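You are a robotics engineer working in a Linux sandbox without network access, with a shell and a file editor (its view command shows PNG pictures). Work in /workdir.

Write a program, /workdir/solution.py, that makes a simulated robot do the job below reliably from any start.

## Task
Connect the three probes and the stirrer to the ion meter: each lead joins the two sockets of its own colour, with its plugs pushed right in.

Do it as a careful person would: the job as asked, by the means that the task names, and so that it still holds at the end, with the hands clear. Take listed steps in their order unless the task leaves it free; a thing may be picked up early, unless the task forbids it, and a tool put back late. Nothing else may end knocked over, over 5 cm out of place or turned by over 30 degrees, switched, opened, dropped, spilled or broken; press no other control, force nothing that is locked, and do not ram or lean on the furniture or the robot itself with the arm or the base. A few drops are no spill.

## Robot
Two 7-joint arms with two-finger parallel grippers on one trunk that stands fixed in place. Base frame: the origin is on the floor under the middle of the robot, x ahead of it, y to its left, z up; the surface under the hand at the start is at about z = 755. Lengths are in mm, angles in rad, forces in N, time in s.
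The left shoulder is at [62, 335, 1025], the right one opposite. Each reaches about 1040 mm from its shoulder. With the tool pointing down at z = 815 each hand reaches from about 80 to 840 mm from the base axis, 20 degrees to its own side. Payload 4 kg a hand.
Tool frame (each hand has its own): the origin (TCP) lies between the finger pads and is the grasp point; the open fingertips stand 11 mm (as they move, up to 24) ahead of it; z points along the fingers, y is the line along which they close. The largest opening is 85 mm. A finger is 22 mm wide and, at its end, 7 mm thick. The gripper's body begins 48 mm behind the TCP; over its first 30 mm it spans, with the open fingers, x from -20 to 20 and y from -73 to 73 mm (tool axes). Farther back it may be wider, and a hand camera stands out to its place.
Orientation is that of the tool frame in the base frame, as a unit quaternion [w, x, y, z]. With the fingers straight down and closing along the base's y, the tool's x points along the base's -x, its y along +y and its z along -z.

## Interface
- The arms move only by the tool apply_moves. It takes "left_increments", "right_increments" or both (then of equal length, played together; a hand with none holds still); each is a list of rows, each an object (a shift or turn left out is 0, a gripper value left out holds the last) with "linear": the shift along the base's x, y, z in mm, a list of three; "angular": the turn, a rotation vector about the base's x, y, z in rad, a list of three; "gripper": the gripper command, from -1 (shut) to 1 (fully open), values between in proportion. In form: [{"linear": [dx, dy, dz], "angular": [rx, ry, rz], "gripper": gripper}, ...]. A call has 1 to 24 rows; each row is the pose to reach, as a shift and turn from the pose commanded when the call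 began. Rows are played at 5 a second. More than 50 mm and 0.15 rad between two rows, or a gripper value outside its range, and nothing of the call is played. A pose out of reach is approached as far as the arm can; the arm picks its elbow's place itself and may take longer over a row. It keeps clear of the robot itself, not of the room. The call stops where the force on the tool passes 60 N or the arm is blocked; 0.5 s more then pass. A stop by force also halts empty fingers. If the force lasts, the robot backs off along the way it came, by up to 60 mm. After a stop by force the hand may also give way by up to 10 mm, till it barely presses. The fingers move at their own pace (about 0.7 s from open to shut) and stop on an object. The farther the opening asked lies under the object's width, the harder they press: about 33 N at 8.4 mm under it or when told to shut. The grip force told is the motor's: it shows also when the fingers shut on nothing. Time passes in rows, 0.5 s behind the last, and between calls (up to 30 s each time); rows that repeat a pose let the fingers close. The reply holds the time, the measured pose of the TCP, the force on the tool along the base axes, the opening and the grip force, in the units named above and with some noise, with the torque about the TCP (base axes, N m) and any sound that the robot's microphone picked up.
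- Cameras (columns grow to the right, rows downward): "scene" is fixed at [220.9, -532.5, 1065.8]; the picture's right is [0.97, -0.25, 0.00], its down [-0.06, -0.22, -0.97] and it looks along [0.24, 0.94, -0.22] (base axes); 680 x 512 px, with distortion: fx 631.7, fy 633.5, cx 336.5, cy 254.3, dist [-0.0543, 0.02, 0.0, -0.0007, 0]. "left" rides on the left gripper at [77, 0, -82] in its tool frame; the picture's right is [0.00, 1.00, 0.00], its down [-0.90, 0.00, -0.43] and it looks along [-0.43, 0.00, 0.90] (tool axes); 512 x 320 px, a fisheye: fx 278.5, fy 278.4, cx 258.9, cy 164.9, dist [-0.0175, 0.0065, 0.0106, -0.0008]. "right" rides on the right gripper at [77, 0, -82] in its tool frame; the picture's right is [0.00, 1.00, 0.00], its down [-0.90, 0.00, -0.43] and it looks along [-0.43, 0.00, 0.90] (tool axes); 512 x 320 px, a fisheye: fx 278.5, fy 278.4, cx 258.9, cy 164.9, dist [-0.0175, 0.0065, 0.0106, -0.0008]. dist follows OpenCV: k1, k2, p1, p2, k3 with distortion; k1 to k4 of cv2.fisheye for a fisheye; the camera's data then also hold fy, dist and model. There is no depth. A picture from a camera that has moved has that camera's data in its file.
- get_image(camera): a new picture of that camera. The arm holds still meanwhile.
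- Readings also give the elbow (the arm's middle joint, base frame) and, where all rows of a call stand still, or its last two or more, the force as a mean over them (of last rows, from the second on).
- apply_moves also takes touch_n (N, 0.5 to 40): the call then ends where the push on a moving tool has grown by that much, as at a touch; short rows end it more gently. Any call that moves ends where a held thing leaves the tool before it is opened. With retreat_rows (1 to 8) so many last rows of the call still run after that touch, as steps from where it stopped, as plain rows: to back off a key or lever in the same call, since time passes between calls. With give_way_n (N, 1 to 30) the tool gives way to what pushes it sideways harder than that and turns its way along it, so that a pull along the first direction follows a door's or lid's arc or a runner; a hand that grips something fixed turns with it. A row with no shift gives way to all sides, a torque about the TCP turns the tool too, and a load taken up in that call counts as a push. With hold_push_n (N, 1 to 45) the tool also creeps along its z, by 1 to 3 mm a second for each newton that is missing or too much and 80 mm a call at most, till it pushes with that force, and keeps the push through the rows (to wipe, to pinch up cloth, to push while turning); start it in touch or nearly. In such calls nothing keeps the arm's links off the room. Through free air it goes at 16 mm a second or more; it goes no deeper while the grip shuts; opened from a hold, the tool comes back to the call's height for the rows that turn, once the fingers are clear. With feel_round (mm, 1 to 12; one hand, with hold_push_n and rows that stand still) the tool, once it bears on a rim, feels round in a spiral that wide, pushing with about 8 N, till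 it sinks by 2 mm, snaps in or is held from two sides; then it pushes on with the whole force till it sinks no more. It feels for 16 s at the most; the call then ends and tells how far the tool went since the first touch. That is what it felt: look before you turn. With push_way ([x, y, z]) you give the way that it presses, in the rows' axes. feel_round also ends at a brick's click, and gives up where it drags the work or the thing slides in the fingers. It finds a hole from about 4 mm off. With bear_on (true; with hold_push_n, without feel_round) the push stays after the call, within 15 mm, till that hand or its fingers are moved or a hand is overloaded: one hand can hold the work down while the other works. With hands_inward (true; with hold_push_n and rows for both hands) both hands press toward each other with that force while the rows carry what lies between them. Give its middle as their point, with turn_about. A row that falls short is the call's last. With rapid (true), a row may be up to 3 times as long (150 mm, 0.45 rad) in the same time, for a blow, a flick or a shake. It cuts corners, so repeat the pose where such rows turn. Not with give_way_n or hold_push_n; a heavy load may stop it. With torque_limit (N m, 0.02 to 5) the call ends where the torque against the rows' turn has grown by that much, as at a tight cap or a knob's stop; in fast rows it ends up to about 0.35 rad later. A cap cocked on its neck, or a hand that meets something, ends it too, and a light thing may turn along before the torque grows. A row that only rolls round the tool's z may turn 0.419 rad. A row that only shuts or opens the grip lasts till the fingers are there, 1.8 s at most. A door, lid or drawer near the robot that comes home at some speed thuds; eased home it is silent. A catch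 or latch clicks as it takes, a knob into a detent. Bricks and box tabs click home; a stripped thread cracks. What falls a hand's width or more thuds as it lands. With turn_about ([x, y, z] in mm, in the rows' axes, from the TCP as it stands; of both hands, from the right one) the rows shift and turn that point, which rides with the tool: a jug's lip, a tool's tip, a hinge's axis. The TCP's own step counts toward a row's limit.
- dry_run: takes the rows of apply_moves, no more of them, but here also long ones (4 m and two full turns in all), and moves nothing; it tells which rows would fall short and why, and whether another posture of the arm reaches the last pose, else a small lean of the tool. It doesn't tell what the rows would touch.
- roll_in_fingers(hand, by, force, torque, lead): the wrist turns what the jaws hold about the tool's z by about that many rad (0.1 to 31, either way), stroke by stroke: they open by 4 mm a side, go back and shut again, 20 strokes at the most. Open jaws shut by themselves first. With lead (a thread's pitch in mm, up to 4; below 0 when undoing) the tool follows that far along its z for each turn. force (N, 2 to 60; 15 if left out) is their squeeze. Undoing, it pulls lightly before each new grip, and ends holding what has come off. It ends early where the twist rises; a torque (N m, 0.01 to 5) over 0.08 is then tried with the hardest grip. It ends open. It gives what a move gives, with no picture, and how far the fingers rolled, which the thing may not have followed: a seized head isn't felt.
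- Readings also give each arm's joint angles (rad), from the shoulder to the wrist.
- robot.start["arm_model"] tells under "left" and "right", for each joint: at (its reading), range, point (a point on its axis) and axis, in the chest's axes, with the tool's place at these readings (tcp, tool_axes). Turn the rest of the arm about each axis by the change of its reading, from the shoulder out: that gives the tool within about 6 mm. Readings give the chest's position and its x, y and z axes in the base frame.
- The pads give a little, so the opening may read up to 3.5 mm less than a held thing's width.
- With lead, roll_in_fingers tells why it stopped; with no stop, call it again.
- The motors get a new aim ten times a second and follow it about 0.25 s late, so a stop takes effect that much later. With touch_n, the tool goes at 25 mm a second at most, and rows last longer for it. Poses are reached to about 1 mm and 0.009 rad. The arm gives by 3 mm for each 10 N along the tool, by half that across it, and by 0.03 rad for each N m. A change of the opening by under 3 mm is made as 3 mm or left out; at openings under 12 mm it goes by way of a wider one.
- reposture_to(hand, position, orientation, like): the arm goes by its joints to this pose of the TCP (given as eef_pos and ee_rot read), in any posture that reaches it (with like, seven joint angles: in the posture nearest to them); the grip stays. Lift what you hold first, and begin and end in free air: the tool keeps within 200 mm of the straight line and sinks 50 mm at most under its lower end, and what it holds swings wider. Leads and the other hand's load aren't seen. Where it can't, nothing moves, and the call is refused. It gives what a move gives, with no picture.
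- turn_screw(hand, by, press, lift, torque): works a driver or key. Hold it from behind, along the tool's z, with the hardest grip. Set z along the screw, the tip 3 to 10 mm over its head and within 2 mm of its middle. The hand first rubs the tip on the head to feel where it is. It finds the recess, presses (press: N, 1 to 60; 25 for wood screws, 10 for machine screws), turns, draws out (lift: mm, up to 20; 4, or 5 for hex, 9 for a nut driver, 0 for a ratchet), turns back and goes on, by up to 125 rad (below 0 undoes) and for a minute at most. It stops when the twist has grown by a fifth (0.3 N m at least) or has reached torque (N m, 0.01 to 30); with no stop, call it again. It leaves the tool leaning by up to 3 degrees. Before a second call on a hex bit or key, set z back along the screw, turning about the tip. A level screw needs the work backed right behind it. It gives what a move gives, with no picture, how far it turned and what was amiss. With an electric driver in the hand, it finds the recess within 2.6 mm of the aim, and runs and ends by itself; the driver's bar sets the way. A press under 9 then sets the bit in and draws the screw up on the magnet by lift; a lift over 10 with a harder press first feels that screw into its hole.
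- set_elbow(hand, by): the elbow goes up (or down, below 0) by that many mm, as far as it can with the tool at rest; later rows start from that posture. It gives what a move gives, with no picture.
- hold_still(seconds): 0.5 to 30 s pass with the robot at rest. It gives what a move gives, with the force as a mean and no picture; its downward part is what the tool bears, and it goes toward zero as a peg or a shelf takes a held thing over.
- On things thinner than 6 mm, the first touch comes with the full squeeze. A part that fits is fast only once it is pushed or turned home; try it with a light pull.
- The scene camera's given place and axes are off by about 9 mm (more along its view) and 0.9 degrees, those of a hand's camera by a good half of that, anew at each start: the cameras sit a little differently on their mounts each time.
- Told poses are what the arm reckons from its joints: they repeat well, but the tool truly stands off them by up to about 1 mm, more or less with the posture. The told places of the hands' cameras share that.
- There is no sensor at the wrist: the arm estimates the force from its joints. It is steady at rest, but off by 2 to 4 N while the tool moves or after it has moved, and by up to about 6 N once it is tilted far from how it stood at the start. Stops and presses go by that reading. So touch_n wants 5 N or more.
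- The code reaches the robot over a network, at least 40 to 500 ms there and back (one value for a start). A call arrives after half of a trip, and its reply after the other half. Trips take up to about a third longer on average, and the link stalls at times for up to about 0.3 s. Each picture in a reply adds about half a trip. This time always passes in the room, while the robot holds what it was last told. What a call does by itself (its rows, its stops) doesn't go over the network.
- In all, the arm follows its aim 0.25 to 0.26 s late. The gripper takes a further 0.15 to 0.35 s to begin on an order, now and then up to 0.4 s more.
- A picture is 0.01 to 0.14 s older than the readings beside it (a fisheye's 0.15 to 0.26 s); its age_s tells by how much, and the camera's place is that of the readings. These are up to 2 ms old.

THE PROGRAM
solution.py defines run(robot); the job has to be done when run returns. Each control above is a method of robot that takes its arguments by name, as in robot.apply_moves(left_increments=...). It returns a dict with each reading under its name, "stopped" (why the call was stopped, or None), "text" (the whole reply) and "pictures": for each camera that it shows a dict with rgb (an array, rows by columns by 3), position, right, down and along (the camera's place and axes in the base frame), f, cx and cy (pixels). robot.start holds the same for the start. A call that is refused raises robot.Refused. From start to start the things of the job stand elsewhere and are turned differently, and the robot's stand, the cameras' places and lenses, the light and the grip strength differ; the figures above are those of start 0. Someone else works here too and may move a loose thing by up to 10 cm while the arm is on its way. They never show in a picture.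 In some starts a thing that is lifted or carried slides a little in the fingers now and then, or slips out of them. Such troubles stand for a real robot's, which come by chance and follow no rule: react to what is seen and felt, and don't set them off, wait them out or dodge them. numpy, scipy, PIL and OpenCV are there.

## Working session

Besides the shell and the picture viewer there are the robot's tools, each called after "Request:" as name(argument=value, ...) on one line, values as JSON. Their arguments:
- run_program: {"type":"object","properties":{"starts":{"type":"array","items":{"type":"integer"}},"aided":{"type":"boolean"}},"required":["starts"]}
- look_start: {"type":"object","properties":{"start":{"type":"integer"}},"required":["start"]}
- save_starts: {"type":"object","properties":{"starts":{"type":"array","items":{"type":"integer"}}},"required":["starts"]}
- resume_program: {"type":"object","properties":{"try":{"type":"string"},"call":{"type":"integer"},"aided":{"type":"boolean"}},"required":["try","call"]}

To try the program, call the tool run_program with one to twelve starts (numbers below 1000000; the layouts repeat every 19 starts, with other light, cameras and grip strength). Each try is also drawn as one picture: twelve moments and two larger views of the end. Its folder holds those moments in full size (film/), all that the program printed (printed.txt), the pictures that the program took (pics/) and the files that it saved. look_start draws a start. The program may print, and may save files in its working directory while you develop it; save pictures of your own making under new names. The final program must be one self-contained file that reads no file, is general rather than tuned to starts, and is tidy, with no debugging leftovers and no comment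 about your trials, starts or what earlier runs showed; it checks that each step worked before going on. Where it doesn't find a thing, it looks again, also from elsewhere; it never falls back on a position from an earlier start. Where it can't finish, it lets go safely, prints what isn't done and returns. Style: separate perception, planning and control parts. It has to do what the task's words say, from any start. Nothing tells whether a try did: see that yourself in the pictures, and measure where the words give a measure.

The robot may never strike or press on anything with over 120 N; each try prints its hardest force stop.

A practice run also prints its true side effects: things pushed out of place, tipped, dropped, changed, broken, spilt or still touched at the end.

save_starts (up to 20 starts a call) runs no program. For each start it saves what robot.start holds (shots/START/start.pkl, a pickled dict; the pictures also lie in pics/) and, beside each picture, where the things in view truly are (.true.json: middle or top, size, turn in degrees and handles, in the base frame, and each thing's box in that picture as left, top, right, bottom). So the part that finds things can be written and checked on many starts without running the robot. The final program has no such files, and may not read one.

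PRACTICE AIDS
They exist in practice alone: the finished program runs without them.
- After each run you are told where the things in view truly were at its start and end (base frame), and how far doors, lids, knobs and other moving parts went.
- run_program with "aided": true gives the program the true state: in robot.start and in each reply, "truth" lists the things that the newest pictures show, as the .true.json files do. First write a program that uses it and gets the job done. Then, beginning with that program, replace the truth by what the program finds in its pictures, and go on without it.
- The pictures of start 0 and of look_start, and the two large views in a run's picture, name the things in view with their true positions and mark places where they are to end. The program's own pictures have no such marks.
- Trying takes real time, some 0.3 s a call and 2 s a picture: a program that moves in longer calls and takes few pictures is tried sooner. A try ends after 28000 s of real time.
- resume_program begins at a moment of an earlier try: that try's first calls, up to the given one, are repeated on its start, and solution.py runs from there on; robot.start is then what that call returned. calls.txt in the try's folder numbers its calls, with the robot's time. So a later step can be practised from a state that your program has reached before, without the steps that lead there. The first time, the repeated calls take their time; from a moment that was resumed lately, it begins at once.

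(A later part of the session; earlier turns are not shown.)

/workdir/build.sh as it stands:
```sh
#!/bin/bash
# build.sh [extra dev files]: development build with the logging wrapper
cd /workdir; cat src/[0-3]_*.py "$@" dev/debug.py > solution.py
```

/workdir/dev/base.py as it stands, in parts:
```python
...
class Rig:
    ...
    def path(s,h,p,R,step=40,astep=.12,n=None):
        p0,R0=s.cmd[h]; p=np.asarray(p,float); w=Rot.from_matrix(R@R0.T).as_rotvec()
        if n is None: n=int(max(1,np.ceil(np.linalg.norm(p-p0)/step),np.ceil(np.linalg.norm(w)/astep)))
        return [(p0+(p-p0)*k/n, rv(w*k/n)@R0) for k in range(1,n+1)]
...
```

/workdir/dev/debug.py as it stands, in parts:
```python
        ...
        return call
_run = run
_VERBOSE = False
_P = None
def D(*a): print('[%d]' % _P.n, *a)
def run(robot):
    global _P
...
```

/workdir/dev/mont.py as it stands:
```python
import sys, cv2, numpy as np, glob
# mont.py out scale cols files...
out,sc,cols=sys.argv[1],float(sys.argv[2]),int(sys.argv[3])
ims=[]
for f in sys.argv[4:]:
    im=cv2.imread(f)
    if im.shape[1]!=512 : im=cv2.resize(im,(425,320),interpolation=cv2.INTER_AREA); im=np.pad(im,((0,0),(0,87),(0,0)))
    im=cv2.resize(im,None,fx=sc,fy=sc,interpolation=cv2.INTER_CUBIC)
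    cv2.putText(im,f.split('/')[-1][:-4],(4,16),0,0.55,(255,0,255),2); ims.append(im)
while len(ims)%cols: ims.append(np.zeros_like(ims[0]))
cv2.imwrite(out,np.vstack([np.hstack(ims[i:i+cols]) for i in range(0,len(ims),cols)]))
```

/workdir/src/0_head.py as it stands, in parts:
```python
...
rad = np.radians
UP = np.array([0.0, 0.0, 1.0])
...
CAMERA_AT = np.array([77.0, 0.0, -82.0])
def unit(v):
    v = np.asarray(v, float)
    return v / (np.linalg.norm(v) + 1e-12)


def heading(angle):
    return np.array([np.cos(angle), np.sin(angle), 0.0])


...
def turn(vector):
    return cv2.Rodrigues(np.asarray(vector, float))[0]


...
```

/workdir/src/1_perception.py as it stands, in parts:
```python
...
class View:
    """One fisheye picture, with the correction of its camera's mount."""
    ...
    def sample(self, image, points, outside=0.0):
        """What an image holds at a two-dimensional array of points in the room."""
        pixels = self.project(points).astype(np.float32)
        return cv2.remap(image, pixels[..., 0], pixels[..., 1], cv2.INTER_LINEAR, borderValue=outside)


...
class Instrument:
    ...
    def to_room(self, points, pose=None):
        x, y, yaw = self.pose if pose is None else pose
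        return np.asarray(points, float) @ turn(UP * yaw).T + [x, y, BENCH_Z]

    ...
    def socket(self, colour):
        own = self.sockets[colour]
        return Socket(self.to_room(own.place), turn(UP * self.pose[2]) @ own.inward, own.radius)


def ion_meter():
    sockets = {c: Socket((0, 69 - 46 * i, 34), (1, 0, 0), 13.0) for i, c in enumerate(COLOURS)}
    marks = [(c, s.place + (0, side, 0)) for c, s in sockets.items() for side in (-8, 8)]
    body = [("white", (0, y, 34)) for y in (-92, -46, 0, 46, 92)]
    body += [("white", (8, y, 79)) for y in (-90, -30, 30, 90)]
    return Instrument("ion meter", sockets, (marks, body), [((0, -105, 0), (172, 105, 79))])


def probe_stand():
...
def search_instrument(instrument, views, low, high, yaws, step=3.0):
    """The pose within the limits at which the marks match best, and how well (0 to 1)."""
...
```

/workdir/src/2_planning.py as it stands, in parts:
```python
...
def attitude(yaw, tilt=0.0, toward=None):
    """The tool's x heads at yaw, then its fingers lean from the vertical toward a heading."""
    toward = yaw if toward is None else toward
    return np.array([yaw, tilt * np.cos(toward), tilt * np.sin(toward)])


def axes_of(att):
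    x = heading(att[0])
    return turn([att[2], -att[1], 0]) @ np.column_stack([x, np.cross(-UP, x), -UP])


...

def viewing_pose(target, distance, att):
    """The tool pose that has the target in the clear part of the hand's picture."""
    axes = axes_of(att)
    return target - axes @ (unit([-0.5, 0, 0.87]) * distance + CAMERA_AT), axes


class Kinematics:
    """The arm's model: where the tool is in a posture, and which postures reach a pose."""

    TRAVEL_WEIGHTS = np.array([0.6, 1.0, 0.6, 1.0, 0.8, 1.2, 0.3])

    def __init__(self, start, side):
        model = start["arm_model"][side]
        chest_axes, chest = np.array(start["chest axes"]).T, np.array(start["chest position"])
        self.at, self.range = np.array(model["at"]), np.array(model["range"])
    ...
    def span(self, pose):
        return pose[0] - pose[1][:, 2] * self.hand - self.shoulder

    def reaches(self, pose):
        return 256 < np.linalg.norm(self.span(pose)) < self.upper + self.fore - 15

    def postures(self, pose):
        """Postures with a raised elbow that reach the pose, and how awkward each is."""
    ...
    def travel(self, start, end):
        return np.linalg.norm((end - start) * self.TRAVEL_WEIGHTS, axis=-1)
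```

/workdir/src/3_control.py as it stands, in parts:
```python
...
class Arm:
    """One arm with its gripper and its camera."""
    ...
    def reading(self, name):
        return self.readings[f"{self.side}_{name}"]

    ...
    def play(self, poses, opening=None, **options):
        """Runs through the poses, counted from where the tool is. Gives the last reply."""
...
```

Request:
run_program(starts=[10])

```text
start 10: the program ran to its end; ended at 147 s after 87 calls; force stops 0; side effects: none; picture: runs/011_start10/film.png
truly, at the start (base frame, mm): yellow lead middle [448.0, 204.0, 758.0]; yellow lead plug middle [430.0, -37.0, 761.0], turned -4.0 degrees; yellow lead plug middle [470.0, 445.0, 761.0], turned -5.0 degrees; blue lead middle [520.0, 160.0, 759.0]; blue lead plug middle [505.0, -81.0, 761.0], turned -9.0 degrees; blue lead plug middle [524.0, 400.0, 761.0], turned -4.0 degrees; red lead middle [514.0, 85.0, 758.0]; red lead plug middle [451.0, -145.0, 761.0], turned -16.0 degrees; red lead plug middle [550.0, 321.0, 761.0], turned -5.0 degrees; green lead middle [562.0, 91.0, 758.0]; green lead plug middle [519.0, -147.0, 761.0], turned -11.0 degrees; green lead plug middle [609.0, 328.0, 761.0], turned -11.0 degrees; liquid chromatograph power switch middle [625.0, -160.0, 809.0], turned to 24.0 degrees (shut 0.0, open 24.0); liquid chromatograph pump key middle [626.0, -220.0, 838.0], slid to -0.0 (shut 0.0, open 3.0); autosampler drawer middle [703.0, -252.0, 959.0], slid to 0.0 (shut 0.0, open 150.0); liquid chromatograph prime key middle [626.0, -270.0, 838.0], slid to -0.0 (shut 0.0, open 3.0)
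truly, at the end (base frame, mm): yellow lead middle [448.0, 204.0, 758.0]; yellow lead plug middle [430.0, -37.0, 761.0], turned -4.0 degrees; yellow lead plug middle [470.0, 445.0, 761.0], turned -5.0 degrees; blue lead middle [520.0, 160.0, 759.0]; blue lead plug middle [505.0, -81.0, 761.0], turned -9.0 degrees; blue lead plug middle [524.0, 400.0, 761.0], turned -4.0 degrees; red lead middle [514.0, 85.0, 758.0]; red lead plug middle [451.0, -145.0, 761.0], turned -16.0 degrees; red lead plug middle [550.0, 321.0, 761.0], turned -5.0 degrees; green lead middle [562.0, 91.0, 758.0]; green lead plug middle [519.0, -147.0, 761.0], turned -11.0 degrees; green lead plug middle [609.0, 328.0, 761.0], turned -11.0 degrees; liquid chromatograph power switch middle [625.0, -160.0, 809.0], turned to 24.0 degrees (shut 0.0, open 24.0); liquid chromatograph pump key middle [626.0, -220.0, 838.0], slid to -0.0 (shut 0.0, open 3.0); liquid chromatograph prime key middle [626.0, -270.0, 838.0], slid to -0.0 (shut 0.0, open 3.0); autosampler drawer middle [703.0, -252.0, 959.0], slid to 0.0 (shut 0.0, open 150.0)
truly, parts that move: liquid chromatograph power switch turns from 0 (shut) to 24 (open) degrees: 24 at the start, 24 to 24 on the way, 24 at the end; liquid chromatograph pump key slides from 0 (shut) to 3 (open) mm: -0 at the start, -0 to -0 on the way, -0 at the end; autosampler drawer slides from 0 (shut) to 150 (open) mm: 0 at the start, 0 to 0 on the way, 0 at the end; liquid chromatograph prime key slides from 0 (shut) to 3 (open) mm: -0 at the start, -0 to -0 on the way, -0 at the end; liquid chromatograph stop key slides from 0 (shut) to 3 (open) mm: -0 at the start, -0 to -0 on the way, -0 at the end; liquid chromatograph inject key slides from 0 (shut) to 3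 (open) mm: -0 at the start, -0 to -0 on the way, -0 at the end; column cabinet drawer slides from 0 (shut) to 360 (open) mm: 0 at the start, 0 to 0 on the way, 0 at the end
1] 0.003
[33] left [ 711.8  351.  1036.9] err 0.4 [-0.1  0.7 -0.1  0.8  0.1  1.4 -1.4] [ 344.  357. 1335.]
     hop 2.1s 0.02 [-0.2  0.3 -0.1] 0.007
     hop 1.9s 0.01 [ 0.4 -0.2  0.5] 0.004
     hop 1.7s 0.0 [-0.3 -0.3 -0.1] 0.002
     hop 1.7s 0.05 [ 0.2 -0.2  0.5] 0.006
     hop 1.7s 0.05 [ 0.3 -0.3  0.3] 0.007
[40] left [ 618.   303.4 1023.9] err 0.3 [ 0.3  0.2  0.2  2.1  0.1 -0.  -0.3] [ 149.  310. 1436.]
     hop 2.6s 0.01 [-0.2 -0.3 -0. ] 0.005
     hop 2.4s 0.04 [-0.1 -0.2  0.1] 0.003
     hop 3.1s 0.03 [ 0.2 -0.3  0.1] 0.004
[45] left [643.8 236.3 898.9] err 0.4 [ 0.6  0.6  0.1  1.8  1.2  0.6 -2.1] [ 275.  196. 1360.]
     hop 4.2s 0.02 [ 0.6  0.6 -0.2] 0.005
     hop 3.4s 0.0 [-0.3  0.3 -0.2] 0.005
     hop 3.4s 0.02 [-0.3  0.1 -0.1] 0.003
[50] left [ 646.7  257.4 1022.8] err 0.3 [-0.1  0.3 -0.2  1.7  0.1  0.5  0.7] [ 199.  343. 1422.]
     hop 2.1s 0.05 [0.  0.1 0.9] 0.003
     hop 1.9s 0.01 [-0.2  0.2 -0.1] 0.005
[54] left [430.2 440.1 999.7] err 0.4 [0.  0.2 0.2 1.8 0.1 1.1 0.1] [ 150.  332. 1436.]
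     hop 4.2s 0.0 [ 0.   0.  -0.1] 0.004
     hop 3.8s 0.01 [0.2 0.3 0.1] 0.003
[58] left [430.3 440.3 930.1] err 0.4 [ 0.2  0.3  0.2  2.   0.5  0.9 -1.9] [ 198.  309. 1422.]
     hop 2.3s 0.02 [ 0.1  0.3 -0.1] 0.004
     hop 2.2s 0.1 [ 0.  -0.1  0. ] 0.004
     hop 2.4s 0.01 [ 0.6  0.2 -0.1] 0.004
     hop 2.3s 0.0 [ 0.4  0.3 -0. ] 0.002
     hop 2.1s 0.02 [ 0.4  0.1 -0.2] 0.006
     hop 1.6s 0.02 [ 1.  -0.4  0.1] 0.002
     hop 1.5s 0.03 [-0.6 -0.4 -1.5] 0.004
[67] right [594.8  82.3 891.3] err 0.4 [ 0.7  0.8 -0.1  1.3  0.5  0.8  2. ] [ 287. -134. 1320.]
     hop 2.9s 0.01 [-0.4 -0.  -0.1] 0.003
     hop 2.5s 0.0 [-0.3  0.3  0.2] 0.003
[71] right [605.9  97.7 873.5] err 0.5 [ 0.8  0.8 -0.1  1.5  0.9  0.5  0.9] [ 279. -130. 1323.]
     hop 2.9s 0.0 [ 0.2 -0.1 -0.2] 0.001
[74] right [623.3 104.9 899.6] err 0.6 [ 0.7  0.8 -0.1  1.4  0.7  0.5  0.3] [ 283. -142. 1328.]
     hop 4.4s 0.04 [-0.3 -0.1 -0.1] 0.004
[77] right [630.3 108.  891.1] err 0.4 [ 1.   0.8  0.1  1.4  1.   0.6 -0.9] [ 244.  -76. 1305.]
     hop 3.8s 0.03 [ 0.4 -0.3  0.4] 0.004
[80] right [634.2  92.5 895.9] err 0.7 [ 1.   0.9  0.1  1.3  1.   0.8 -1.8] [ 245.  -64. 1293.]
     hop 2.1s 0.04 [-0.   0.4  0.2] 0.003
[83] right [643.8  67.2 921.4] err 0.3 [ 0.8  0.9 -0.1  1.1  0.7  1.  -2.1] [ 286. -108. 1302.]
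     hop 2.1s 0.02 [-0.3  0.6  0.3] 0.005
     hop 1.7s 0.02 [-0.5  0.   0.1] 0.006
[87] right [494.9 -26.8 930.2] err 0.3 [ 0.9  0.8  0.3  1.   0.1  1.6 -2.3] [ 259.  -85. 1303.]
```

```bash
cd /workdir; python dev/mont.py v/m.png 0.8 4 $(ls runs/011_start10/pics/*.png | grep -v 000_); head -32 runs/011_start10/printed.txt | cut -c1-120
```

```text
     hop 1.6s 0.02 [0.1 0.  0.2] 0.004
[3] right [ 360.1  -50.2 1060.1] err 0.2 [ 0.3  0.3 -0.5  1.5  0.1  1.4  2.3] [ 193. -292. 1422.]
     hop 2.0s 0.01 [-0.5  0.5 -0.4] 0.006
     hop 1.6s 0.01 [-0.4 -0.3  0. ] 0.003
[7] right [ 359.9   19.6 1020.4] err 0.6 [ 0.6  0.3 -0.6  1.7  0.6  1.1  1.7] [ 169. -260. 1425.]
     hop 2.3s 0.01 [-0.5  0.1 -0.1] 0.002
     hop 2.3s 0.01 [0.3 0.  0.4] 0.002
     hop 2.3s 0.05 [-0.5 -0.1 -0.1] 0.0
     hop 4.7s 0.03 [ 0.3 -0.1 -0.5] 0.005
     hop 4.8s 0.06 [ 0.1 -0.4  0.2] 0.003
     hop 4.7s 0.03 [-0.2 -0.2  0.1] 0.002
     hop 4.7s 0.1 [-0.3 -0.4 -0.2] 0.005
[16] left [ 379.7  360.  1069.7] err 0.4 [ 0.2  0.1  0.4  1.7 -0.   1.4 -2.5] [ 101.  326. 1444.]
     hop 2.3s 0.34 [ 0.2 -0.5  0.3] 0.003
     hop 2.6s 0.02 [-0.1 -0.2  0. ] 0.003
[20] left [ 429.9  319.9 1060. ] err 0.1 [-0.4 -0.1 -0.4  2.  -0.1  0.9 -2.6] [  14.  319. 1443.]
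[20] meter [695.  83.] -9.0 0.623581051826477
[20] stand [680. 284.] 33.0 0.9332743287086487
     hop 2.1s 0.05 [ 0.3 -0.1  0.5] 0.005
     hop 1.6s 0.03 [ 0.4 -0.1 -0.4] 0.006
[24] left [654.5 355.  998. ] err 0.3 [-0.3  0.5 -0.1  1.6 -0.4  0.8 -2.2] [ 239.  389. 1401.]
     hop 2.6s 0.02 [-0.5 -0.6 -0.2] 0.005
     hop 2.1s 0.02 [ 0.3  0.1 -0.2] 0.004
[28] left [ 626.4  328.4 1012.6] err 0.6 [ 0.   0.4 -0.2  1.7  0.5  0.7 -2. ] [ 205.  334. 1420.]
     hop 1.8s 0.02 [-0.1 -0.2 -0.4] 0.002
     hop 1.6s 0.03 [-0.1  0.3 -0.2] 0.003
     hop 1.7s 0.01 [-0.3  0.1 -0.1] 0.003
[33] left [ 711.8  351.  1036.9] err 0.4 [-0.1  0.7 -0.1  0.8  0.1  1.4 -1.4] [ 344.  357. 1335.]
     hop 2.1s 0.02 [-0.2  0.3 -0.1] 0.007
     hop 1.9s 0.01 [ 0.4 -0.2  0.5] 0.004
     hop 1.7s 0.0 [-0.3 -0.3 -0.1] 0.002
     hop 1.7s 0.05 [ 0.2 -0.2  0.5] 0.006
```

View /workdir/v/m.png

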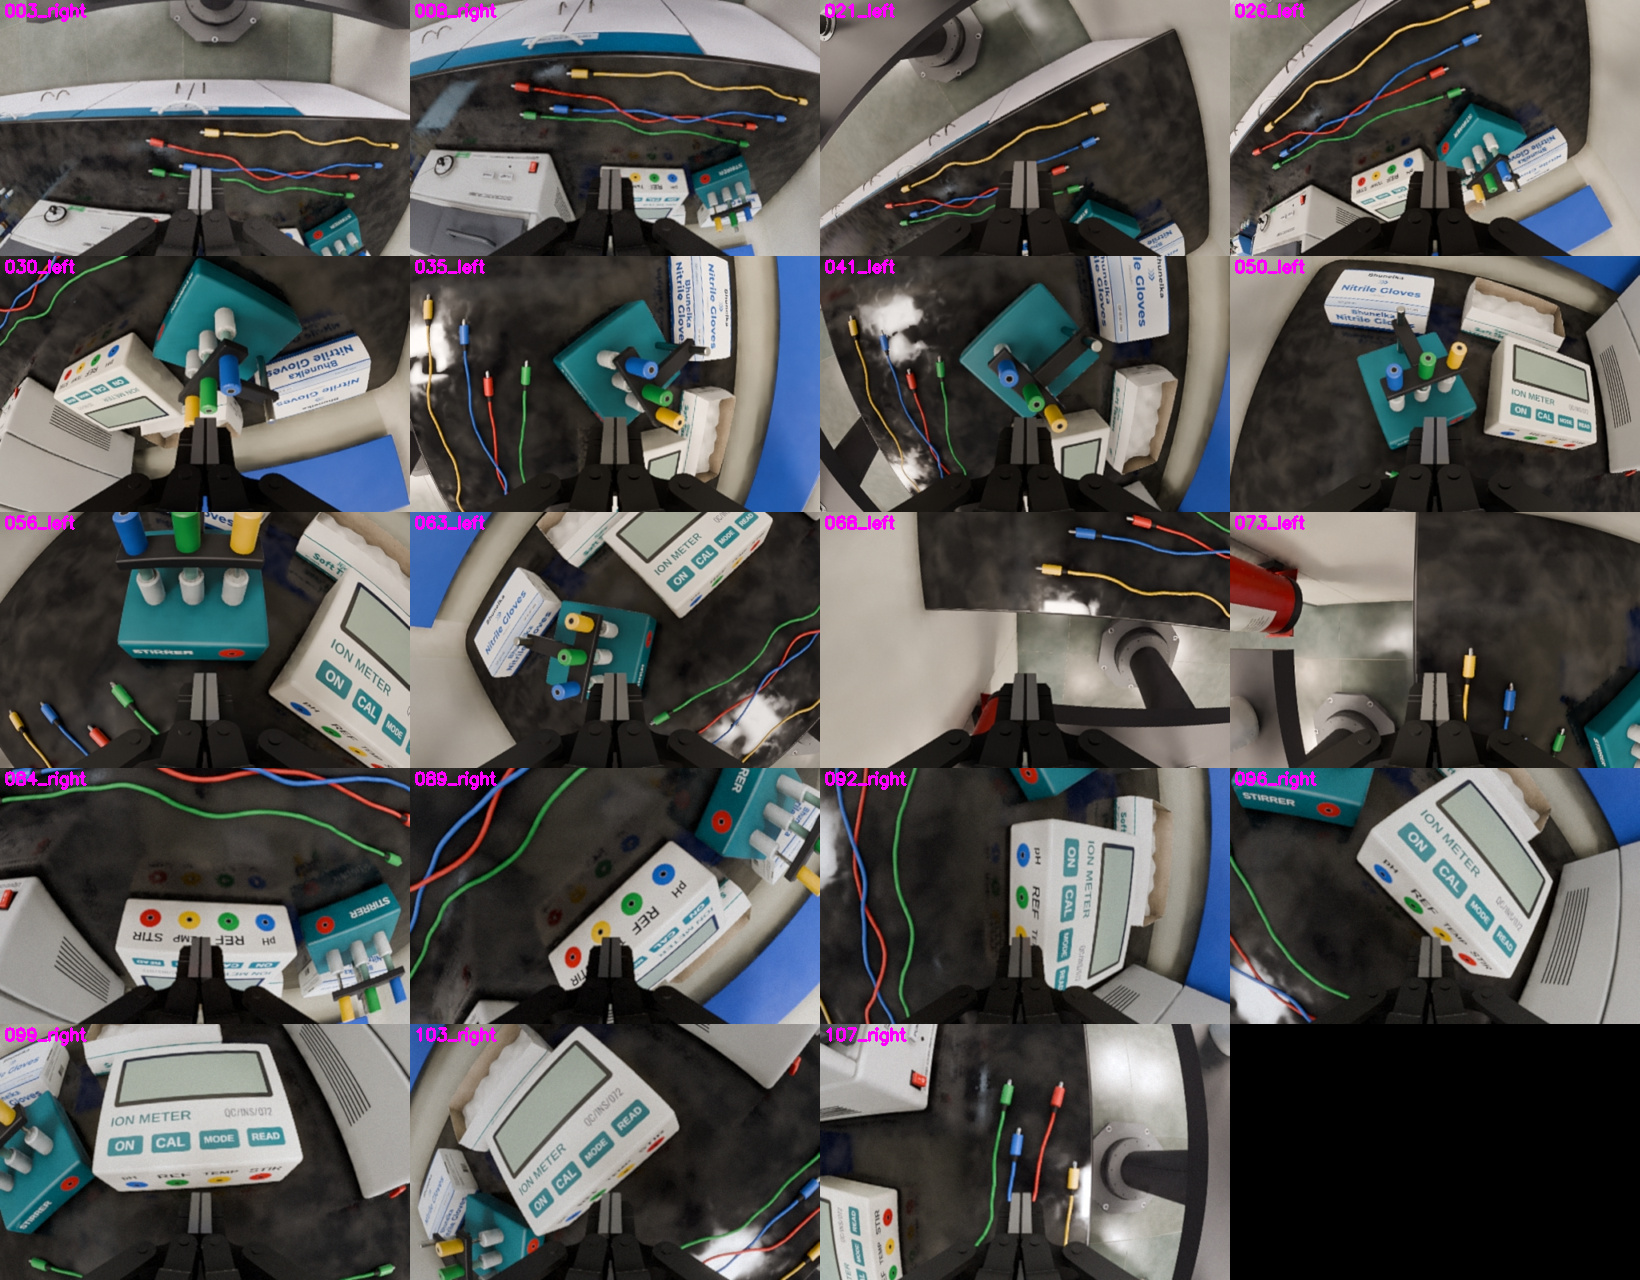

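```bash
cd /workdir; python - <<'EOF'
p='src/2_planning.py'; s=open(p).read()
old=s[s.index("def viewing_pose"):s.index("class Kinematics")]
new='''def viewing_pose(target, distance, toward, slant, roll, depth):
    """The tool pose whose camera sees the target along a line of sight.

    The line heads toward a bearing and slants from the vertical. With no roll about it the camera
    is on the far side of the hand. Depth is the angle from the tool's z to the line of sight.
    """
    sight = heading(toward) * np.sin(slant) - UP * np.cos(slant)
    axes = turn(-sight * roll) @ axes_of(attitude(toward, slant + depth))
    return target - sight * distance - axes @ CAMERA_AT, axes


'''
open(p,'w').write(s.replace(old,new))
p='src/3_control.py'; s=open(p).read()
import re
s=re.sub(r"\n *t0=self.readings\['time'\]","",s); s=re.sub(r"\n *print\('     hop.*","",s); open(p,'w').write(s)
p='dev/debug.py'; s=open(p).read()
s=s.replace("_run = run\n","""_run = run
import builtins as _b
_F = open('debug.txt', 'w')
def print(*a): _b.print(*a, file=_F, flush=True)
""")
open(p,'w').write(s)
EOF
cat > dev/e7.py <<'EOF'
def run(robot):
    rd=dict(robot.start); L,R=Arm(robot,'left',rd),Arm(robot,'right',rd)
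    def at(arm,pose,op=None):
        arm.travel(pose); arm.play([arm.pose]*(1 if op is None else 4),op); v=arm.look()
        D(arm.side,arm.place,'err %.1f'%np.linalg.norm(arm.place-pose[0]),np.round(arm.reading('joint angles'),1),np.round(arm.reading('elbow'))); return v
    def look(arm,T,d,*a):
        pose=viewing_pose(np.array(T,float),d,*rad(a))
        if not arm.kinematics.reaches(pose) or not len(arm.kinematics.postures(pose)[0]): D('skip',a,np.linalg.norm(arm.kinematics.span(pose))); return
        return at(arm,pose)
    P=lambda p,y,t=0,h=None:(np.array(p,float),axes_of(attitude(rad(y),rad(t),None if h is None else rad(h))))
    vr=[at(R,P([370,-20,1080],180,5,0),0),at(R,P([390,10,1060],180,28,0))]
    R.travel(P([330,-220,1080],150))
    vl=[at(L,P([380,390,1090],150,5,0),0),at(L,P([430,330,1080],140,30,0))]
    M,S=ion_meter(),probe_stand(); yaws=rad(np.arange(-51,52,3))
    M.pose,q=search_instrument(M,vr,(380,-250),(850,600),yaws); D('meter',M.pose[:2],np.degrees(M.pose[2]),q)
    S.pose,q=search_instrument(S,vl,(380,-250),(850,600),yaws); D('stand',S.pose[:2],np.degrees(S.pose[2]),q)
    ym,ys=np.degrees([M.pose[2],S.pose[2]])
    F=S.to_room([0,-40,34]); Q=S.to_room([55,0,165])
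    look(L,(F+Q)/2,270,ys,42,135,20)
    look(L,Q,170,ys-20,30,170,25)
    look(L,Q,190,ys,15,80,15)
    look(L,Q,170,ys,20,0,20)
    look(L,Q,200,ys,25,-65,12)
    look(L,F,200,ys,38,0,6)
    look(L,F,250,ys,42,65,10)
    L.travel(P([380,450,1080],90))
    F=M.to_room([0,0,34])
    look(R,F,240,ym+5,48,175,22)
    look(R,F,230,ym+25,42,115,10)
    look(R,F,240,ym+15,40,55,8)
    look(R,F,200,ym,38,0,6)
    look(R,F,240,ym-20,40,-55,8)
    at(R,P([F[0]-170,F[1]-130,950],-90,25,-90))
EOF
./build.sh dev/e7.py
```

```text
(no output)
```

Request:
run_program(starts=[1,3,8,10,14,17], aided=true)

```text
start 1: the program ran to its end; ended at 111 s after 55 calls; force stops 0; side effects: none; picture: runs/012_start1/film.png
truly, at the start (base frame, mm): yellow lead middle [372.0, 78.0, 758.0]; yellow lead plug middle [371.0, -164.0, 761.0], turned -2.0 degrees; yellow lead plug middle [383.0, 320.0, 761.0], turned -1.0 degrees; blue lead middle [342.0, 213.0, 758.0]; blue lead plug middle [343.0, -29.0, 761.0], turned 0.0 degrees; blue lead plug middle [345.0, 454.0, 761.0], turned 0.0 degrees; red lead middle [403.0, 169.0, 758.0]; red lead plug middle [393.0, -73.0, 761.0], turned -4.0 degrees; red lead plug middle [413.0, 411.0, 761.0], turned -3.0 degrees; green lead middle [437.0, 209.0, 758.0]; green lead plug middle [424.0, -32.0, 761.0], turned -4.0 degrees; green lead plug middle [455.0, 450.0, 761.0], turned -3.0 degrees; liquid chromatograph power switch middle [475.0, -160.0, 809.0], turned to 24.0 degrees (shut 0.0, open 24.0); liquid chromatograph pump key middle [476.0, -220.0, 838.0], slid to -0.0 (shut 0.0, open 3.0); autosampler drawer middle [553.0, -252.0, 959.0], slid to 0.0 (shut 0.0, open 150.0); liquid chromatograph prime key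 middle [476.0, -270.0, 838.0], slid to -0.0 (shut 0.0, open 3.0)
truly, at the end (base frame, mm): yellow lead middle [372.0, 78.0, 758.0]; yellow lead plug middle [371.0, -164.0, 761.0], turned -2.0 degrees; yellow lead plug middle [383.0, 320.0, 761.0], turned -1.0 degrees; blue lead middle [342.0, 213.0, 758.0]; blue lead plug middle [343.0, -29.0, 761.0], turned 0.0 degrees; blue lead plug middle [345.0, 454.0, 761.0], turned 0.0 degrees; red lead middle [403.0, 169.0, 758.0]; red lead plug middle [393.0, -73.0, 761.0], turned -4.0 degrees; red lead plug middle [413.0, 411.0, 761.0], turned -3.0 degrees; green lead middle [437.0, 209.0, 758.0]; green lead plug middle [424.0, -32.0, 761.0], turned -4.0 degrees; green lead plug middle [455.0, 450.0, 761.0], turned -3.0 degrees; probe stand middle [576.0, 303.0, 837.0], turned -76.0 degrees; autosampler drawer middle [553.0, -252.0, 959.0], slid to 0.0 (shut 0.0, open 150.0); liquid chromatograph pump key middle [476.0, -220.0, 838.0], slid to -0.0 (shut 0.0, open 3.0); liquid chromatograph prime key middle [476.0, -270.0, 838.0], slid to -0.0 (shut 0.0, open 3.0)
truly, parts that move: liquid chromatograph power switch turns from 0 (shut) to 24 (open) degrees: 24 at the start, 24 to 24 on the way, 24 at the end; liquid chromatograph pump key slides from 0 (shut) to 3 (open) mm: -0 at the start, -0 to -0 on the way, -0 at the end; autosampler drawer slides from 0 (shut) to 150 (open) mm: 0 at the start, 0 to 0 on the way, 0 at the end; liquid chromatograph prime key slides from 0 (shut) to 3 (open) mm: -0 at the start, -0 to -0 on the way, -0 at the end; liquid chromatograph stop key slides from 0 (shut) to 3 (open) mm: -0 at the start, -0 to -0 on the way, -0 at the end; liquid chromatograph inject key slides from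 0 (shut) to 3 (open) mm: -0 at the start, -0 to -0 on the way, -0 at the end

start 3: the program ran to its end; ended at 192 s after 81 calls; force stops 0; side effects: none; picture: runs/012_start3/film.png
truly, at the start (base frame, mm): yellow lead middle [355.0, 147.0, 758.0]; yellow lead plug middle [365.0, -94.0, 761.0], turned 2.0 degrees; yellow lead plug middle [348.0, 389.0, 761.0], turned 2.0 degrees; blue lead middle [377.0, 254.0, 758.0]; blue lead plug middle [378.0, 12.0, 761.0], turned 0.0 degrees; blue lead plug middle [380.0, 495.0, 761.0], turned 0.0 degrees; red lead middle [442.0, 233.0, 758.0]; red lead plug middle [452.0, -9.0, 761.0], turned 2.0 degrees; red lead plug middle [437.0, 474.0, 761.0], turned 2.0 degrees; green lead middle [485.0, 152.0, 758.0]; green lead plug middle [466.0, -89.0, 761.0], turned -5.0 degrees; green lead plug middle [508.0, 392.0, 761.0], turned -5.0 degrees; autosampler drawer middle [603.0, -202.0, 959.0], slid to 0.0 (shut 0.0, open 150.0); liquid chromatograph power switch middle [525.0, -110.0, 809.0], turned to 24.0 degrees (shut 0.0, open 24.0); liquid chromatograph pump key middle [526.0, -170.0, 838.0], slid to -0.0 (shut 0.0, open 3.0); liquid chromatograph prime key middle [526.0, -220.0, 838.0], slid to -0.0 (shut 0.0, open 3.0)
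truly, at the end (base frame, mm): yellow lead middle [355.0, 147.0, 758.0]; yellow lead plug middle [365.0, -94.0, 761.0], turned 2.0 degrees; yellow lead plug middle [348.0, 389.0, 761.0], turned 2.0 degrees; blue lead middle [377.0, 254.0, 758.0]; blue lead plug middle [378.0, 12.0, 761.0], turned 0.0 degrees; blue lead plug middle [380.0, 495.0, 761.0], turned 0.0 degrees; red lead middle [442.0, 233.0, 758.0]; red lead plug middle [452.0, -9.0, 761.0], turned 2.0 degrees; red lead plug middle [437.0, 474.0, 761.0], turned 2.0 degrees; green lead middle [485.0, 152.0, 758.0]; green lead plug middle [466.0, -89.0, 761.0], turned -5.0 degrees; green lead plug middle [508.0, 392.0, 761.0], turned -5.0 degrees; liquid chromatograph power switch middle [525.0, -110.0, 809.0], turned to 24.0 degrees (shut 0.0, open 24.0); liquid chromatograph pump key middle [526.0, -170.0, 838.0], slid to -0.0 (shut 0.0, open 3.0); liquid chromatograph prime key middle [526.0, -220.0, 838.0], slid to -0.0 (shut 0.0, open 3.0); autosampler drawer middle [603.0, -202.0, 959.0], slid to 0.0 (shut 0.0, open 150.0)
truly, parts that move: autosampler drawer slides from 0 (shut) to 150 (open) mm: 0 at the start, 0 to 0 on the way, 0 at the end; liquid chromatograph power switch turns from 0 (shut) to 24 (open) degrees: 24 at the start, 24 to 24 on the way, 24 at the end; liquid chromatograph pump key slides from 0 (shut) to 3 (open) mm: -0 at the start, -0 to -0 on the way, -0 at the end; liquid chromatograph prime key slides from 0 (shut) to 3 (open) mm: -0 at the start, -0 to -0 on the way, -0 at the end; liquid chromatograph stop key slides from 0 (shut) to 3 (open) mm: -0 at the start, -0 to -0 on the way, -0 at the end; liquid chromatograph inject key slides from 0 (shut) to 3 (open) mm: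 -0 at the start, -0 to -0 on the way, -0 at the end

start 8: the program ran to its end; ended at 112 s after 71 calls; force stops 0; side effects: none; picture: runs/012_start8/film.png
truly, at the start (base frame, mm): yellow lead middle [337.0, 219.0, 758.0]; yellow lead plug middle [347.0, -21.0, 761.0], turned 7.0 degrees; yellow lead plug middle [333.0, 457.0, 761.0], turned 4.0 degrees; blue lead middle [359.0, 305.0, 758.0]; blue lead plug middle [374.0, 67.0, 761.0], turned 8.0 degrees; blue lead plug middle [341.0, 543.0, 761.0], turned 3.0 degrees; red lead middle [409.0, 220.0, 758.0]; red lead plug middle [410.0, -22.0, 761.0], turned 1.0 degrees; red lead plug middle [401.0, 460.0, 761.0], turned 97.0 degrees; green lead middle [430.0, 290.0, 758.0]; green lead plug middle [449.0, 50.0, 761.0], turned 4.0 degrees; green lead plug middle [411.0, 527.0, 761.0], turned 1.0 degrees; autosampler drawer middle [553.0, -152.0, 959.0], slid to 0.0 (shut 0.0, open 150.0); liquid chromatograph pump key middle [476.0, -120.0, 838.0], slid to -0.0 (shut 0.0, open 3.0); liquid chromatograph power switch middle [475.0, -60.0, 809.0], turned to 24.0 degrees (shut 0.0, open 24.0); liquid chromatograph prime key middle [476.0, -170.0, 838.0], slid to -0.0 (shut 0.0, open 3.0)
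truly, at the end (base frame, mm): yellow lead middle [337.0, 219.0, 758.0]; yellow lead plug middle [347.0, -21.0, 761.0], turned 7.0 degrees; yellow lead plug middle [333.0, 457.0, 761.0], turned 4.0 degrees; blue lead middle [359.0, 305.0, 758.0]; blue lead plug middle [374.0, 67.0, 761.0], turned 8.0 degrees; blue lead plug middle [341.0, 543.0, 761.0], turned 3.0 degrees; red lead middle [409.0, 220.0, 758.0]; red lead plug middle [410.0, -22.0, 761.0], turned 1.0 degrees; red lead plug middle [401.0, 460.0, 761.0], turned 97.0 degrees; green lead middle [430.0, 290.0, 758.0]; green lead plug middle [449.0, 50.0, 761.0], turned 4.0 degrees; green lead plug middle [411.0, 527.0, 761.0], turned 1.0 degrees; liquid chromatograph power switch middle [475.0, -60.0, 809.0], turned to 24.0 degrees (shut 0.0, open 24.0); liquid chromatograph pump key middle [476.0, -120.0, 838.0], slid to -0.0 (shut 0.0, open 3.0); liquid chromatograph prime key middle [476.0, -170.0, 838.0], slid to -0.0 (shut 0.0, open 3.0); autosampler drawer middle [553.0, -152.0, 959.0], slid to 0.0 (shut 0.0, open 150.0)
truly, parts that move: autosampler drawer slides from 0 (shut) to 150 (open) mm: 0 at the start, 0 to 0 on the way, 0 at the end; liquid chromatograph pump key slides from 0 (shut) to 3 (open) mm: -0 at the start, -0 to -0 on the way, -0 at the end; liquid chromatograph power switch turns from 0 (shut) to 24 (open) degrees: 24 at the start, 24 to 24 on the way, 24 at the end; liquid chromatograph prime key slides from 0 (shut) to 3 (open) mm: -0 at the start, -0 to -0 on the way, -0 at the end; liquid chromatograph stop key slides from 0 (shut) to 3 (open) mm: -0 at the start, -0 to -0 on the way, -0 at the end; column cabinet drawer slides from 0 (shut) to 360 (open) mm: 0 at the start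, 0 to 0 on the way, 0 at the end

start 10: the program ran to its end; ended at 157 s after 84 calls; force stops 0; side effects: none; picture: runs/012_start10/film.png
truly, at the start (base frame, mm): yellow lead middle [448.0, 204.0, 758.0]; yellow lead plug middle [430.0, -37.0, 761.0], turned -4.0 degrees; yellow lead plug middle [470.0, 445.0, 761.0], turned -5.0 degrees; blue lead middle [520.0, 160.0, 759.0]; blue lead plug middle [505.0, -81.0, 761.0], turned -9.0 degrees; blue lead plug middle [524.0, 400.0, 761.0], turned -4.0 degrees; red lead middle [514.0, 85.0, 758.0]; red lead plug middle [451.0, -145.0, 761.0], turned -16.0 degrees; red lead plug middle [550.0, 321.0, 761.0], turned -5.0 degrees; green lead middle [562.0, 91.0, 758.0]; green lead plug middle [519.0, -147.0, 761.0], turned -11.0 degrees; green lead plug middle [609.0, 328.0, 761.0], turned -11.0 degrees; liquid chromatograph power switch middle [625.0, -160.0, 809.0], turned to 24.0 degrees (shut 0.0, open 24.0); liquid chromatograph pump key middle [626.0, -220.0, 838.0], slid to -0.0 (shut 0.0, open 3.0); autosampler drawer middle [703.0, -252.0, 959.0], slid to 0.0 (shut 0.0, open 150.0); liquid chromatograph prime key middle [626.0, -270.0, 838.0], slid to -0.0 (shut 0.0, open 3.0)
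truly, at the end (base frame, mm): yellow lead middle [448.0, 204.0, 758.0]; yellow lead plug middle [430.0, -37.0, 761.0], turned -4.0 degrees; yellow lead plug middle [470.0, 445.0, 761.0], turned -5.0 degrees; blue lead middle [520.0, 160.0, 759.0]; blue lead plug middle [505.0, -81.0, 761.0], turned -9.0 degrees; blue lead plug middle [524.0, 400.0, 761.0], turned -4.0 degrees; red lead middle [514.0, 85.0, 758.0]; red lead plug middle [451.0, -145.0, 761.0], turned -16.0 degrees; red lead plug middle [550.0, 321.0, 761.0], turned -5.0 degrees; green lead middle [562.0, 91.0, 758.0]; green lead plug middle [519.0, -147.0, 761.0], turned -11.0 degrees; green lead plug middle [609.0, 328.0, 761.0], turned -11.0 degrees; liquid chromatograph power switch middle [625.0, -160.0, 809.0], turned to 24.0 degrees (shut 0.0, open 24.0); liquid chromatograph pump key middle [626.0, -220.0, 838.0], slid to -0.0 (shut 0.0, open 3.0); liquid chromatograph prime key middle [626.0, -270.0, 838.0], slid to -0.0 (shut 0.0, open 3.0); autosampler drawer middle [703.0, -252.0, 959.0], slid to 0.0 (shut 0.0, open 150.0)
truly, parts that move: liquid chromatograph power switch turns from 0 (shut) to 24 (open) degrees: 24 at the start, 24 to 24 on the way, 24 at the end; liquid chromatograph pump key slides from 0 (shut) to 3 (open) mm: -0 at the start, -0 to -0 on the way, -0 at the end; autosampler drawer slides from 0 (shut) to 150 (open) mm: 0 at the start, 0 to 0 on the way, 0 at the end; liquid chromatograph prime key slides from 0 (shut) to 3 (open) mm: -0 at the start, -0 to -0 on the way, -0 at the end; liquid chromatograph stop key slides from 0 (shut) to 3 (open) mm: -0 at the start, -0 to -0 on the way, -0 at the end; liquid chromatograph inject key slides from 0 (shut) to 3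 (open) mm: -0 at the start, -0 to -0 on the way, -0 at the end; column cabinet drawer slides from 0 (shut) to 360 (open) mm: 0 at the start, 0 to 0 on the way, 0 at the end

start 14: the program ran to its end; ended at 189 s after 94 calls; force stops 0; side effects: none; picture: runs/012_start14/film.png
truly, at the start (base frame, mm): yellow lead middle [437.0, 85.0, 758.0]; yellow lead plug middle [438.0, -155.0, 761.0], turned 2.0 degrees; yellow lead plug middle [488.0, 317.0, 761.0], turned 70.0 degrees; blue lead middle [491.0, 70.0, 757.0]; blue lead plug middle [539.0, -166.0, 761.0], turned 16.0 degrees; blue lead plug middle [448.0, 307.0, 761.0], turned 3.0 degrees; red lead middle [506.0, 151.0, 758.0]; red lead plug middle [498.0, -89.0, 761.0], turned 7.0 degrees; red lead plug middle [519.0, 393.0, 761.0], turned -1.0 degrees; green lead middle [545.0, 154.0, 758.0]; green lead plug middle [537.0, -88.0, 761.0], turned -2.0 degrees; green lead plug middle [556.0, 395.0, 761.0], turned -2.0 degrees; autosampler drawer middle [653.0, -252.0, 959.0], slid to 0.0 (shut 0.0, open 150.0); liquid chromatograph pump key middle [576.0, -220.0, 838.0], slid to -0.0 (shut 0.0, open 3.0); liquid chromatograph power switch middle [575.0, -160.0, 809.0], turned to 24.0 degrees (shut 0.0, open 24.0); liquid chromatograph stop key middle [576.0, -415.0, 1103.0], slid to -0.0 (shut 0.0, open 3.0)
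truly, at the end (base frame, mm): yellow lead middle [437.0, 85.0, 758.0]; yellow lead plug middle [438.0, -155.0, 761.0], turned 2.0 degrees; yellow lead plug middle [488.0, 317.0, 761.0], turned 70.0 degrees; blue lead middle [491.0, 70.0, 757.0]; blue lead plug middle [539.0, -166.0, 761.0], turned 16.0 degrees; blue lead plug middle [448.0, 307.0, 761.0], turned 3.0 degrees; red lead middle [506.0, 151.0, 758.0]; red lead plug middle [498.0, -89.0, 761.0], turned 7.0 degrees; red lead plug middle [519.0, 393.0, 761.0], turned -1.0 degrees; green lead middle [545.0, 154.0, 758.0]; green lead plug middle [537.0, -88.0, 761.0], turned -2.0 degrees; green lead plug middle [556.0, 395.0, 761.0], turned -2.0 degrees; liquid chromatograph power switch middle [575.0, -160.0, 809.0], turned to 24.0 degrees (shut 0.0, open 24.0); liquid chromatograph pump key middle [576.0, -220.0, 838.0], slid to -0.0 (shut 0.0, open 3.0); liquid chromatograph prime key middle [576.0, -270.0, 838.0], slid to -0.0 (shut 0.0, open 3.0); autosampler drawer middle [653.0, -252.0, 959.0], slid to 0.0 (shut 0.0, open 150.0)
truly, parts that move: autosampler drawer slides from 0 (shut) to 150 (open) mm: 0 at the start, 0 to 0 on the way, 0 at the end; liquid chromatograph pump key slides from 0 (shut) to 3 (open) mm: -0 at the start, -0 to -0 on the way, -0 at the end; liquid chromatograph power switch turns from 0 (shut) to 24 (open) degrees: 24 at the start, 24 to 24 on the way, 24 at the end; liquid chromatograph stop key slides from 0 (shut) to 3 (open) mm: -0 at the start, -0 to -0 on the way, -0 at the end; liquid chromatograph prime key slides from 0 (shut) to 3 (open) mm: -0 at the start, -0 to -0 on the way, -0 at the end; liquid chromatograph inject key slides from 0 (shut) to 3 (open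) mm: -0 at the start, -0 to -0 on the way, -0 at the end; column cabinet drawer slides from 0 (shut) to 360 (open) mm: 0 at the start, 0 to 0 on the way, 0 at the end

start 17: the program ran to its end; ended at 135 s after 77 calls; force stops 0; side effects: none; picture: runs/012_start17/film.png
truly, at the start (base frame, mm): yellow lead middle [286.0, 127.0, 758.0]; yellow lead plug middle [302.0, -114.0, 761.0], turned 3.0 degrees; yellow lead plug middle [275.0, 369.0, 761.0], turned 3.0 degrees; blue lead middle [318.0, 226.0, 758.0]; blue lead plug middle [333.0, -16.0, 761.0], turned 3.0 degrees; blue lead plug middle [307.0, 467.0, 761.0], turned 3.0 degrees; red lead middle [391.0, 179.0, 758.0]; red lead plug middle [387.0, -63.0, 761.0], turned -1.0 degrees; red lead plug middle [399.0, 421.0, 761.0], turned -1.0 degrees; green lead middle [453.0, 260.0, 758.0]; green lead plug middle [448.0, 18.0, 761.0], turned -1.0 degrees; green lead plug middle [462.0, 501.0, 761.0], turned -1.0 degrees; liquid chromatograph power switch middle [475.0, -110.0, 809.0], turned to 24.0 degrees (shut 0.0, open 24.0); liquid chromatograph pump key middle [476.0, -170.0, 838.0], slid to -0.0 (shut 0.0, open 3.0); ion meter middle [584.0, 114.0, 794.0], turned -97.0 degrees; autosampler drawer middle [553.0, -202.0, 959.0], slid to 0.0 (shut 0.0, open 150.0)
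truly, at the end (base frame, mm): yellow lead middle [286.0, 127.0, 758.0]; yellow lead plug middle [302.0, -114.0, 761.0], turned 3.0 degrees; yellow lead plug middle [275.0, 369.0, 761.0], turned 3.0 degrees; blue lead middle [318.0, 226.0, 758.0]; blue lead plug middle [333.0, -16.0, 761.0], turned 3.0 degrees; blue lead plug middle [307.0, 467.0, 761.0], turned 3.0 degrees; red lead middle [391.0, 179.0, 758.0]; red lead plug middle [387.0, -63.0, 761.0], turned -1.0 degrees; red lead plug middle [399.0, 421.0, 761.0], turned -1.0 degrees; green lead middle [453.0, 260.0, 758.0]; green lead plug middle [448.0, 18.0, 761.0], turned -1.0 degrees; green lead plug middle [462.0, 501.0, 761.0], turned -1.0 degrees; liquid chromatograph power switch middle [475.0, -110.0, 809.0], turned to 24.0 degrees (shut 0.0, open 24.0); liquid chromatograph pump key middle [476.0, -170.0, 838.0], slid to -0.0 (shut 0.0, open 3.0); liquid chromatograph prime key middle [476.0, -220.0, 838.0], slid to -0.0 (shut 0.0, open 3.0); autosampler drawer middle [553.0, -202.0, 959.0], slid to 0.0 (shut 0.0, open 150.0)
truly, parts that move: liquid chromatograph power switch turns from 0 (shut) to 24 (open) degrees: 24 at the start, 24 to 24 on the way, 24 at the end; liquid chromatograph pump key slides from 0 (shut) to 3 (open) mm: -0 at the start, -0 to -0 on the way, -0 at the end; autosampler drawer slides from 0 (shut) to 150 (open) mm: 0 at the start, 0 to 0 on the way, 0 at the end; liquid chromatograph prime key slides from 0 (shut) to 3 (open) mm: -0 at the start, -0 to -0 on the way, -0 at the end; liquid chromatograph purge dial turns from 0 (shut) to 90 (open) degrees: 0 at the start, 0 to 0 on the way, 0 at the end; liquid chromatograph stop key slides from 0 (shut) to 3 (open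) mm: -0 at the start, -0 to -0 on the way, -0 at the end; liquid chromatograph inject key slides from 0 (shut) to 3 (open) mm: -0 at the start, -0 to -0 on the way, -0 at the end
```

```bash
cd /workdir
cat > dev/load.py <<'EOF'
import pickle,json,glob,time,sys,os
for f in sorted(glob.glob('/workdir/src/[0-2]_*.py')): exec(compile(open(f).read(),f,'exec'))
np.set_printoptions(precision=1,suppress=True,linewidth=170)
def load(run):
    """list of dicts per picture: call, side, pic, rd (readings), truth"""
    d=f'/workdir/runs/{run}'; log=pickle.load(open(d+'/log.pkl','rb'))
    files=[f for f in sorted(glob.glob(d+'/pics/*.png'),key=lambda f:int(os.path.basename(f).split('_')[0])) if not os.path.basename(f).startswith('000_')]
    out=[]; rd={}; k=0
    for n,(name,kw,rep) in enumerate(log):
        if 'time' in rep: rd=rep
        if name=='get_image':
            pic=dict(rep['pictures'][kw['camera']]); pic['rgb']=cv2.imread(files[k])[...,::-1].copy()
            assert kw['camera'] in files[k]
            out.append(dict(call=n,side=kw['camera'],pic=pic,rd=rd,truth=rep.get('truth'),file=files[k])); k+=1
    return out,log
def mont(ims,cols,out='/workdir/v/m.png'):
    h=max(i.shape[0] for i in ims); w=max(i.shape[1] for i in ims)
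    ims=[(np.clip(i,0,1)*255).astype(np.uint8) if i.dtype!=np.uint8 else i for i in ims]
    ims=[np.dstack([i]*3) if i.ndim==2 else i for i in ims]
    ims=[np.pad(i,((0,h-i.shape[0]+2),(0,w-i.shape[1]+2),(0,0)),constant_values=128) for i in ims]
    while len(ims)%cols: ims.append(np.zeros_like(ims[0]))
    cv2.imwrite(out,np.vstack([np.hstack(ims[i:i+cols]) for i in range(0,len(ims),cols)])[...,::-1])
EOF
cat >> src/1_perception.py <<'EOF'
def socket_plane(socket, reach, step):
    """A square of points round a socket in the plane of its rim."""
    across = unit(np.cross(socket.inward, [0.0, 1.0, 0.0]))
    offsets = np.arange(-reach, reach + step / 2, step)
    return socket.place + offsets[:, None, None] * across + offsets[None, :, None] * np.cross(socket.inward, across)


EOF
cat > dev/t3.py <<'EOF'
exec(open('/workdir/dev/load.py').read())
ims=[]
for s in (1,10,14):
    P,log=load(f'012_start{s}')
    for h,I in(('left',probe_stand()),('right',ion_meter())):
        V=[View(p['pic'],np.zeros(6)) for p in P if p['side']==h]
        I.pose,q=search_instrument(I,V[:2],(380,-250),(850,600),rad(np.arange(-51,52,3)))
        for c in (('green','red') if h=='left' else ('yellow',)):
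            so=I.socket(c); row=[]
            for v in V[1:9]:
                row.append(v.sample(v.rgb,socket_plane(so,20,.33)))
            row+= [row[0]*0]*(8-len(row)); ims+=row
mont(ims,8)
EOF
python dev/t3.py; grep -h "skip\|#" runs/012_*/debug.txt | cut -c1-200
```

```text
[45] skip (np.float64(14.999999999999998), 38, 0, 6) 214.93288146568435
# 55 reposture_to REFUSED it found no way there; nothing moved
[79] skip (np.float64(-29.0), 40, -55, 8) 764.1125943885359
[44] skip (np.float64(0.0), 38, 0, 6) 127.33108865265541
[44] skip (np.float64(0.0), 42, 65, 10) 183.99954104235505
[47] skip (np.float64(3.0000000000000004), 38, 0, 6) 204.39803214219924
[77] skip (np.float64(-44.0), 40, -55, 8) 809.0729637997703
[45] skip (np.float64(-9.0), 38, 0, 6) 175.5683862898162
[45] skip (np.float64(-9.0), 42, 65, 10) 149.5175671326307
[66] skip (np.float64(-23.0), 40, -55, 8) 724.7516937452285
```

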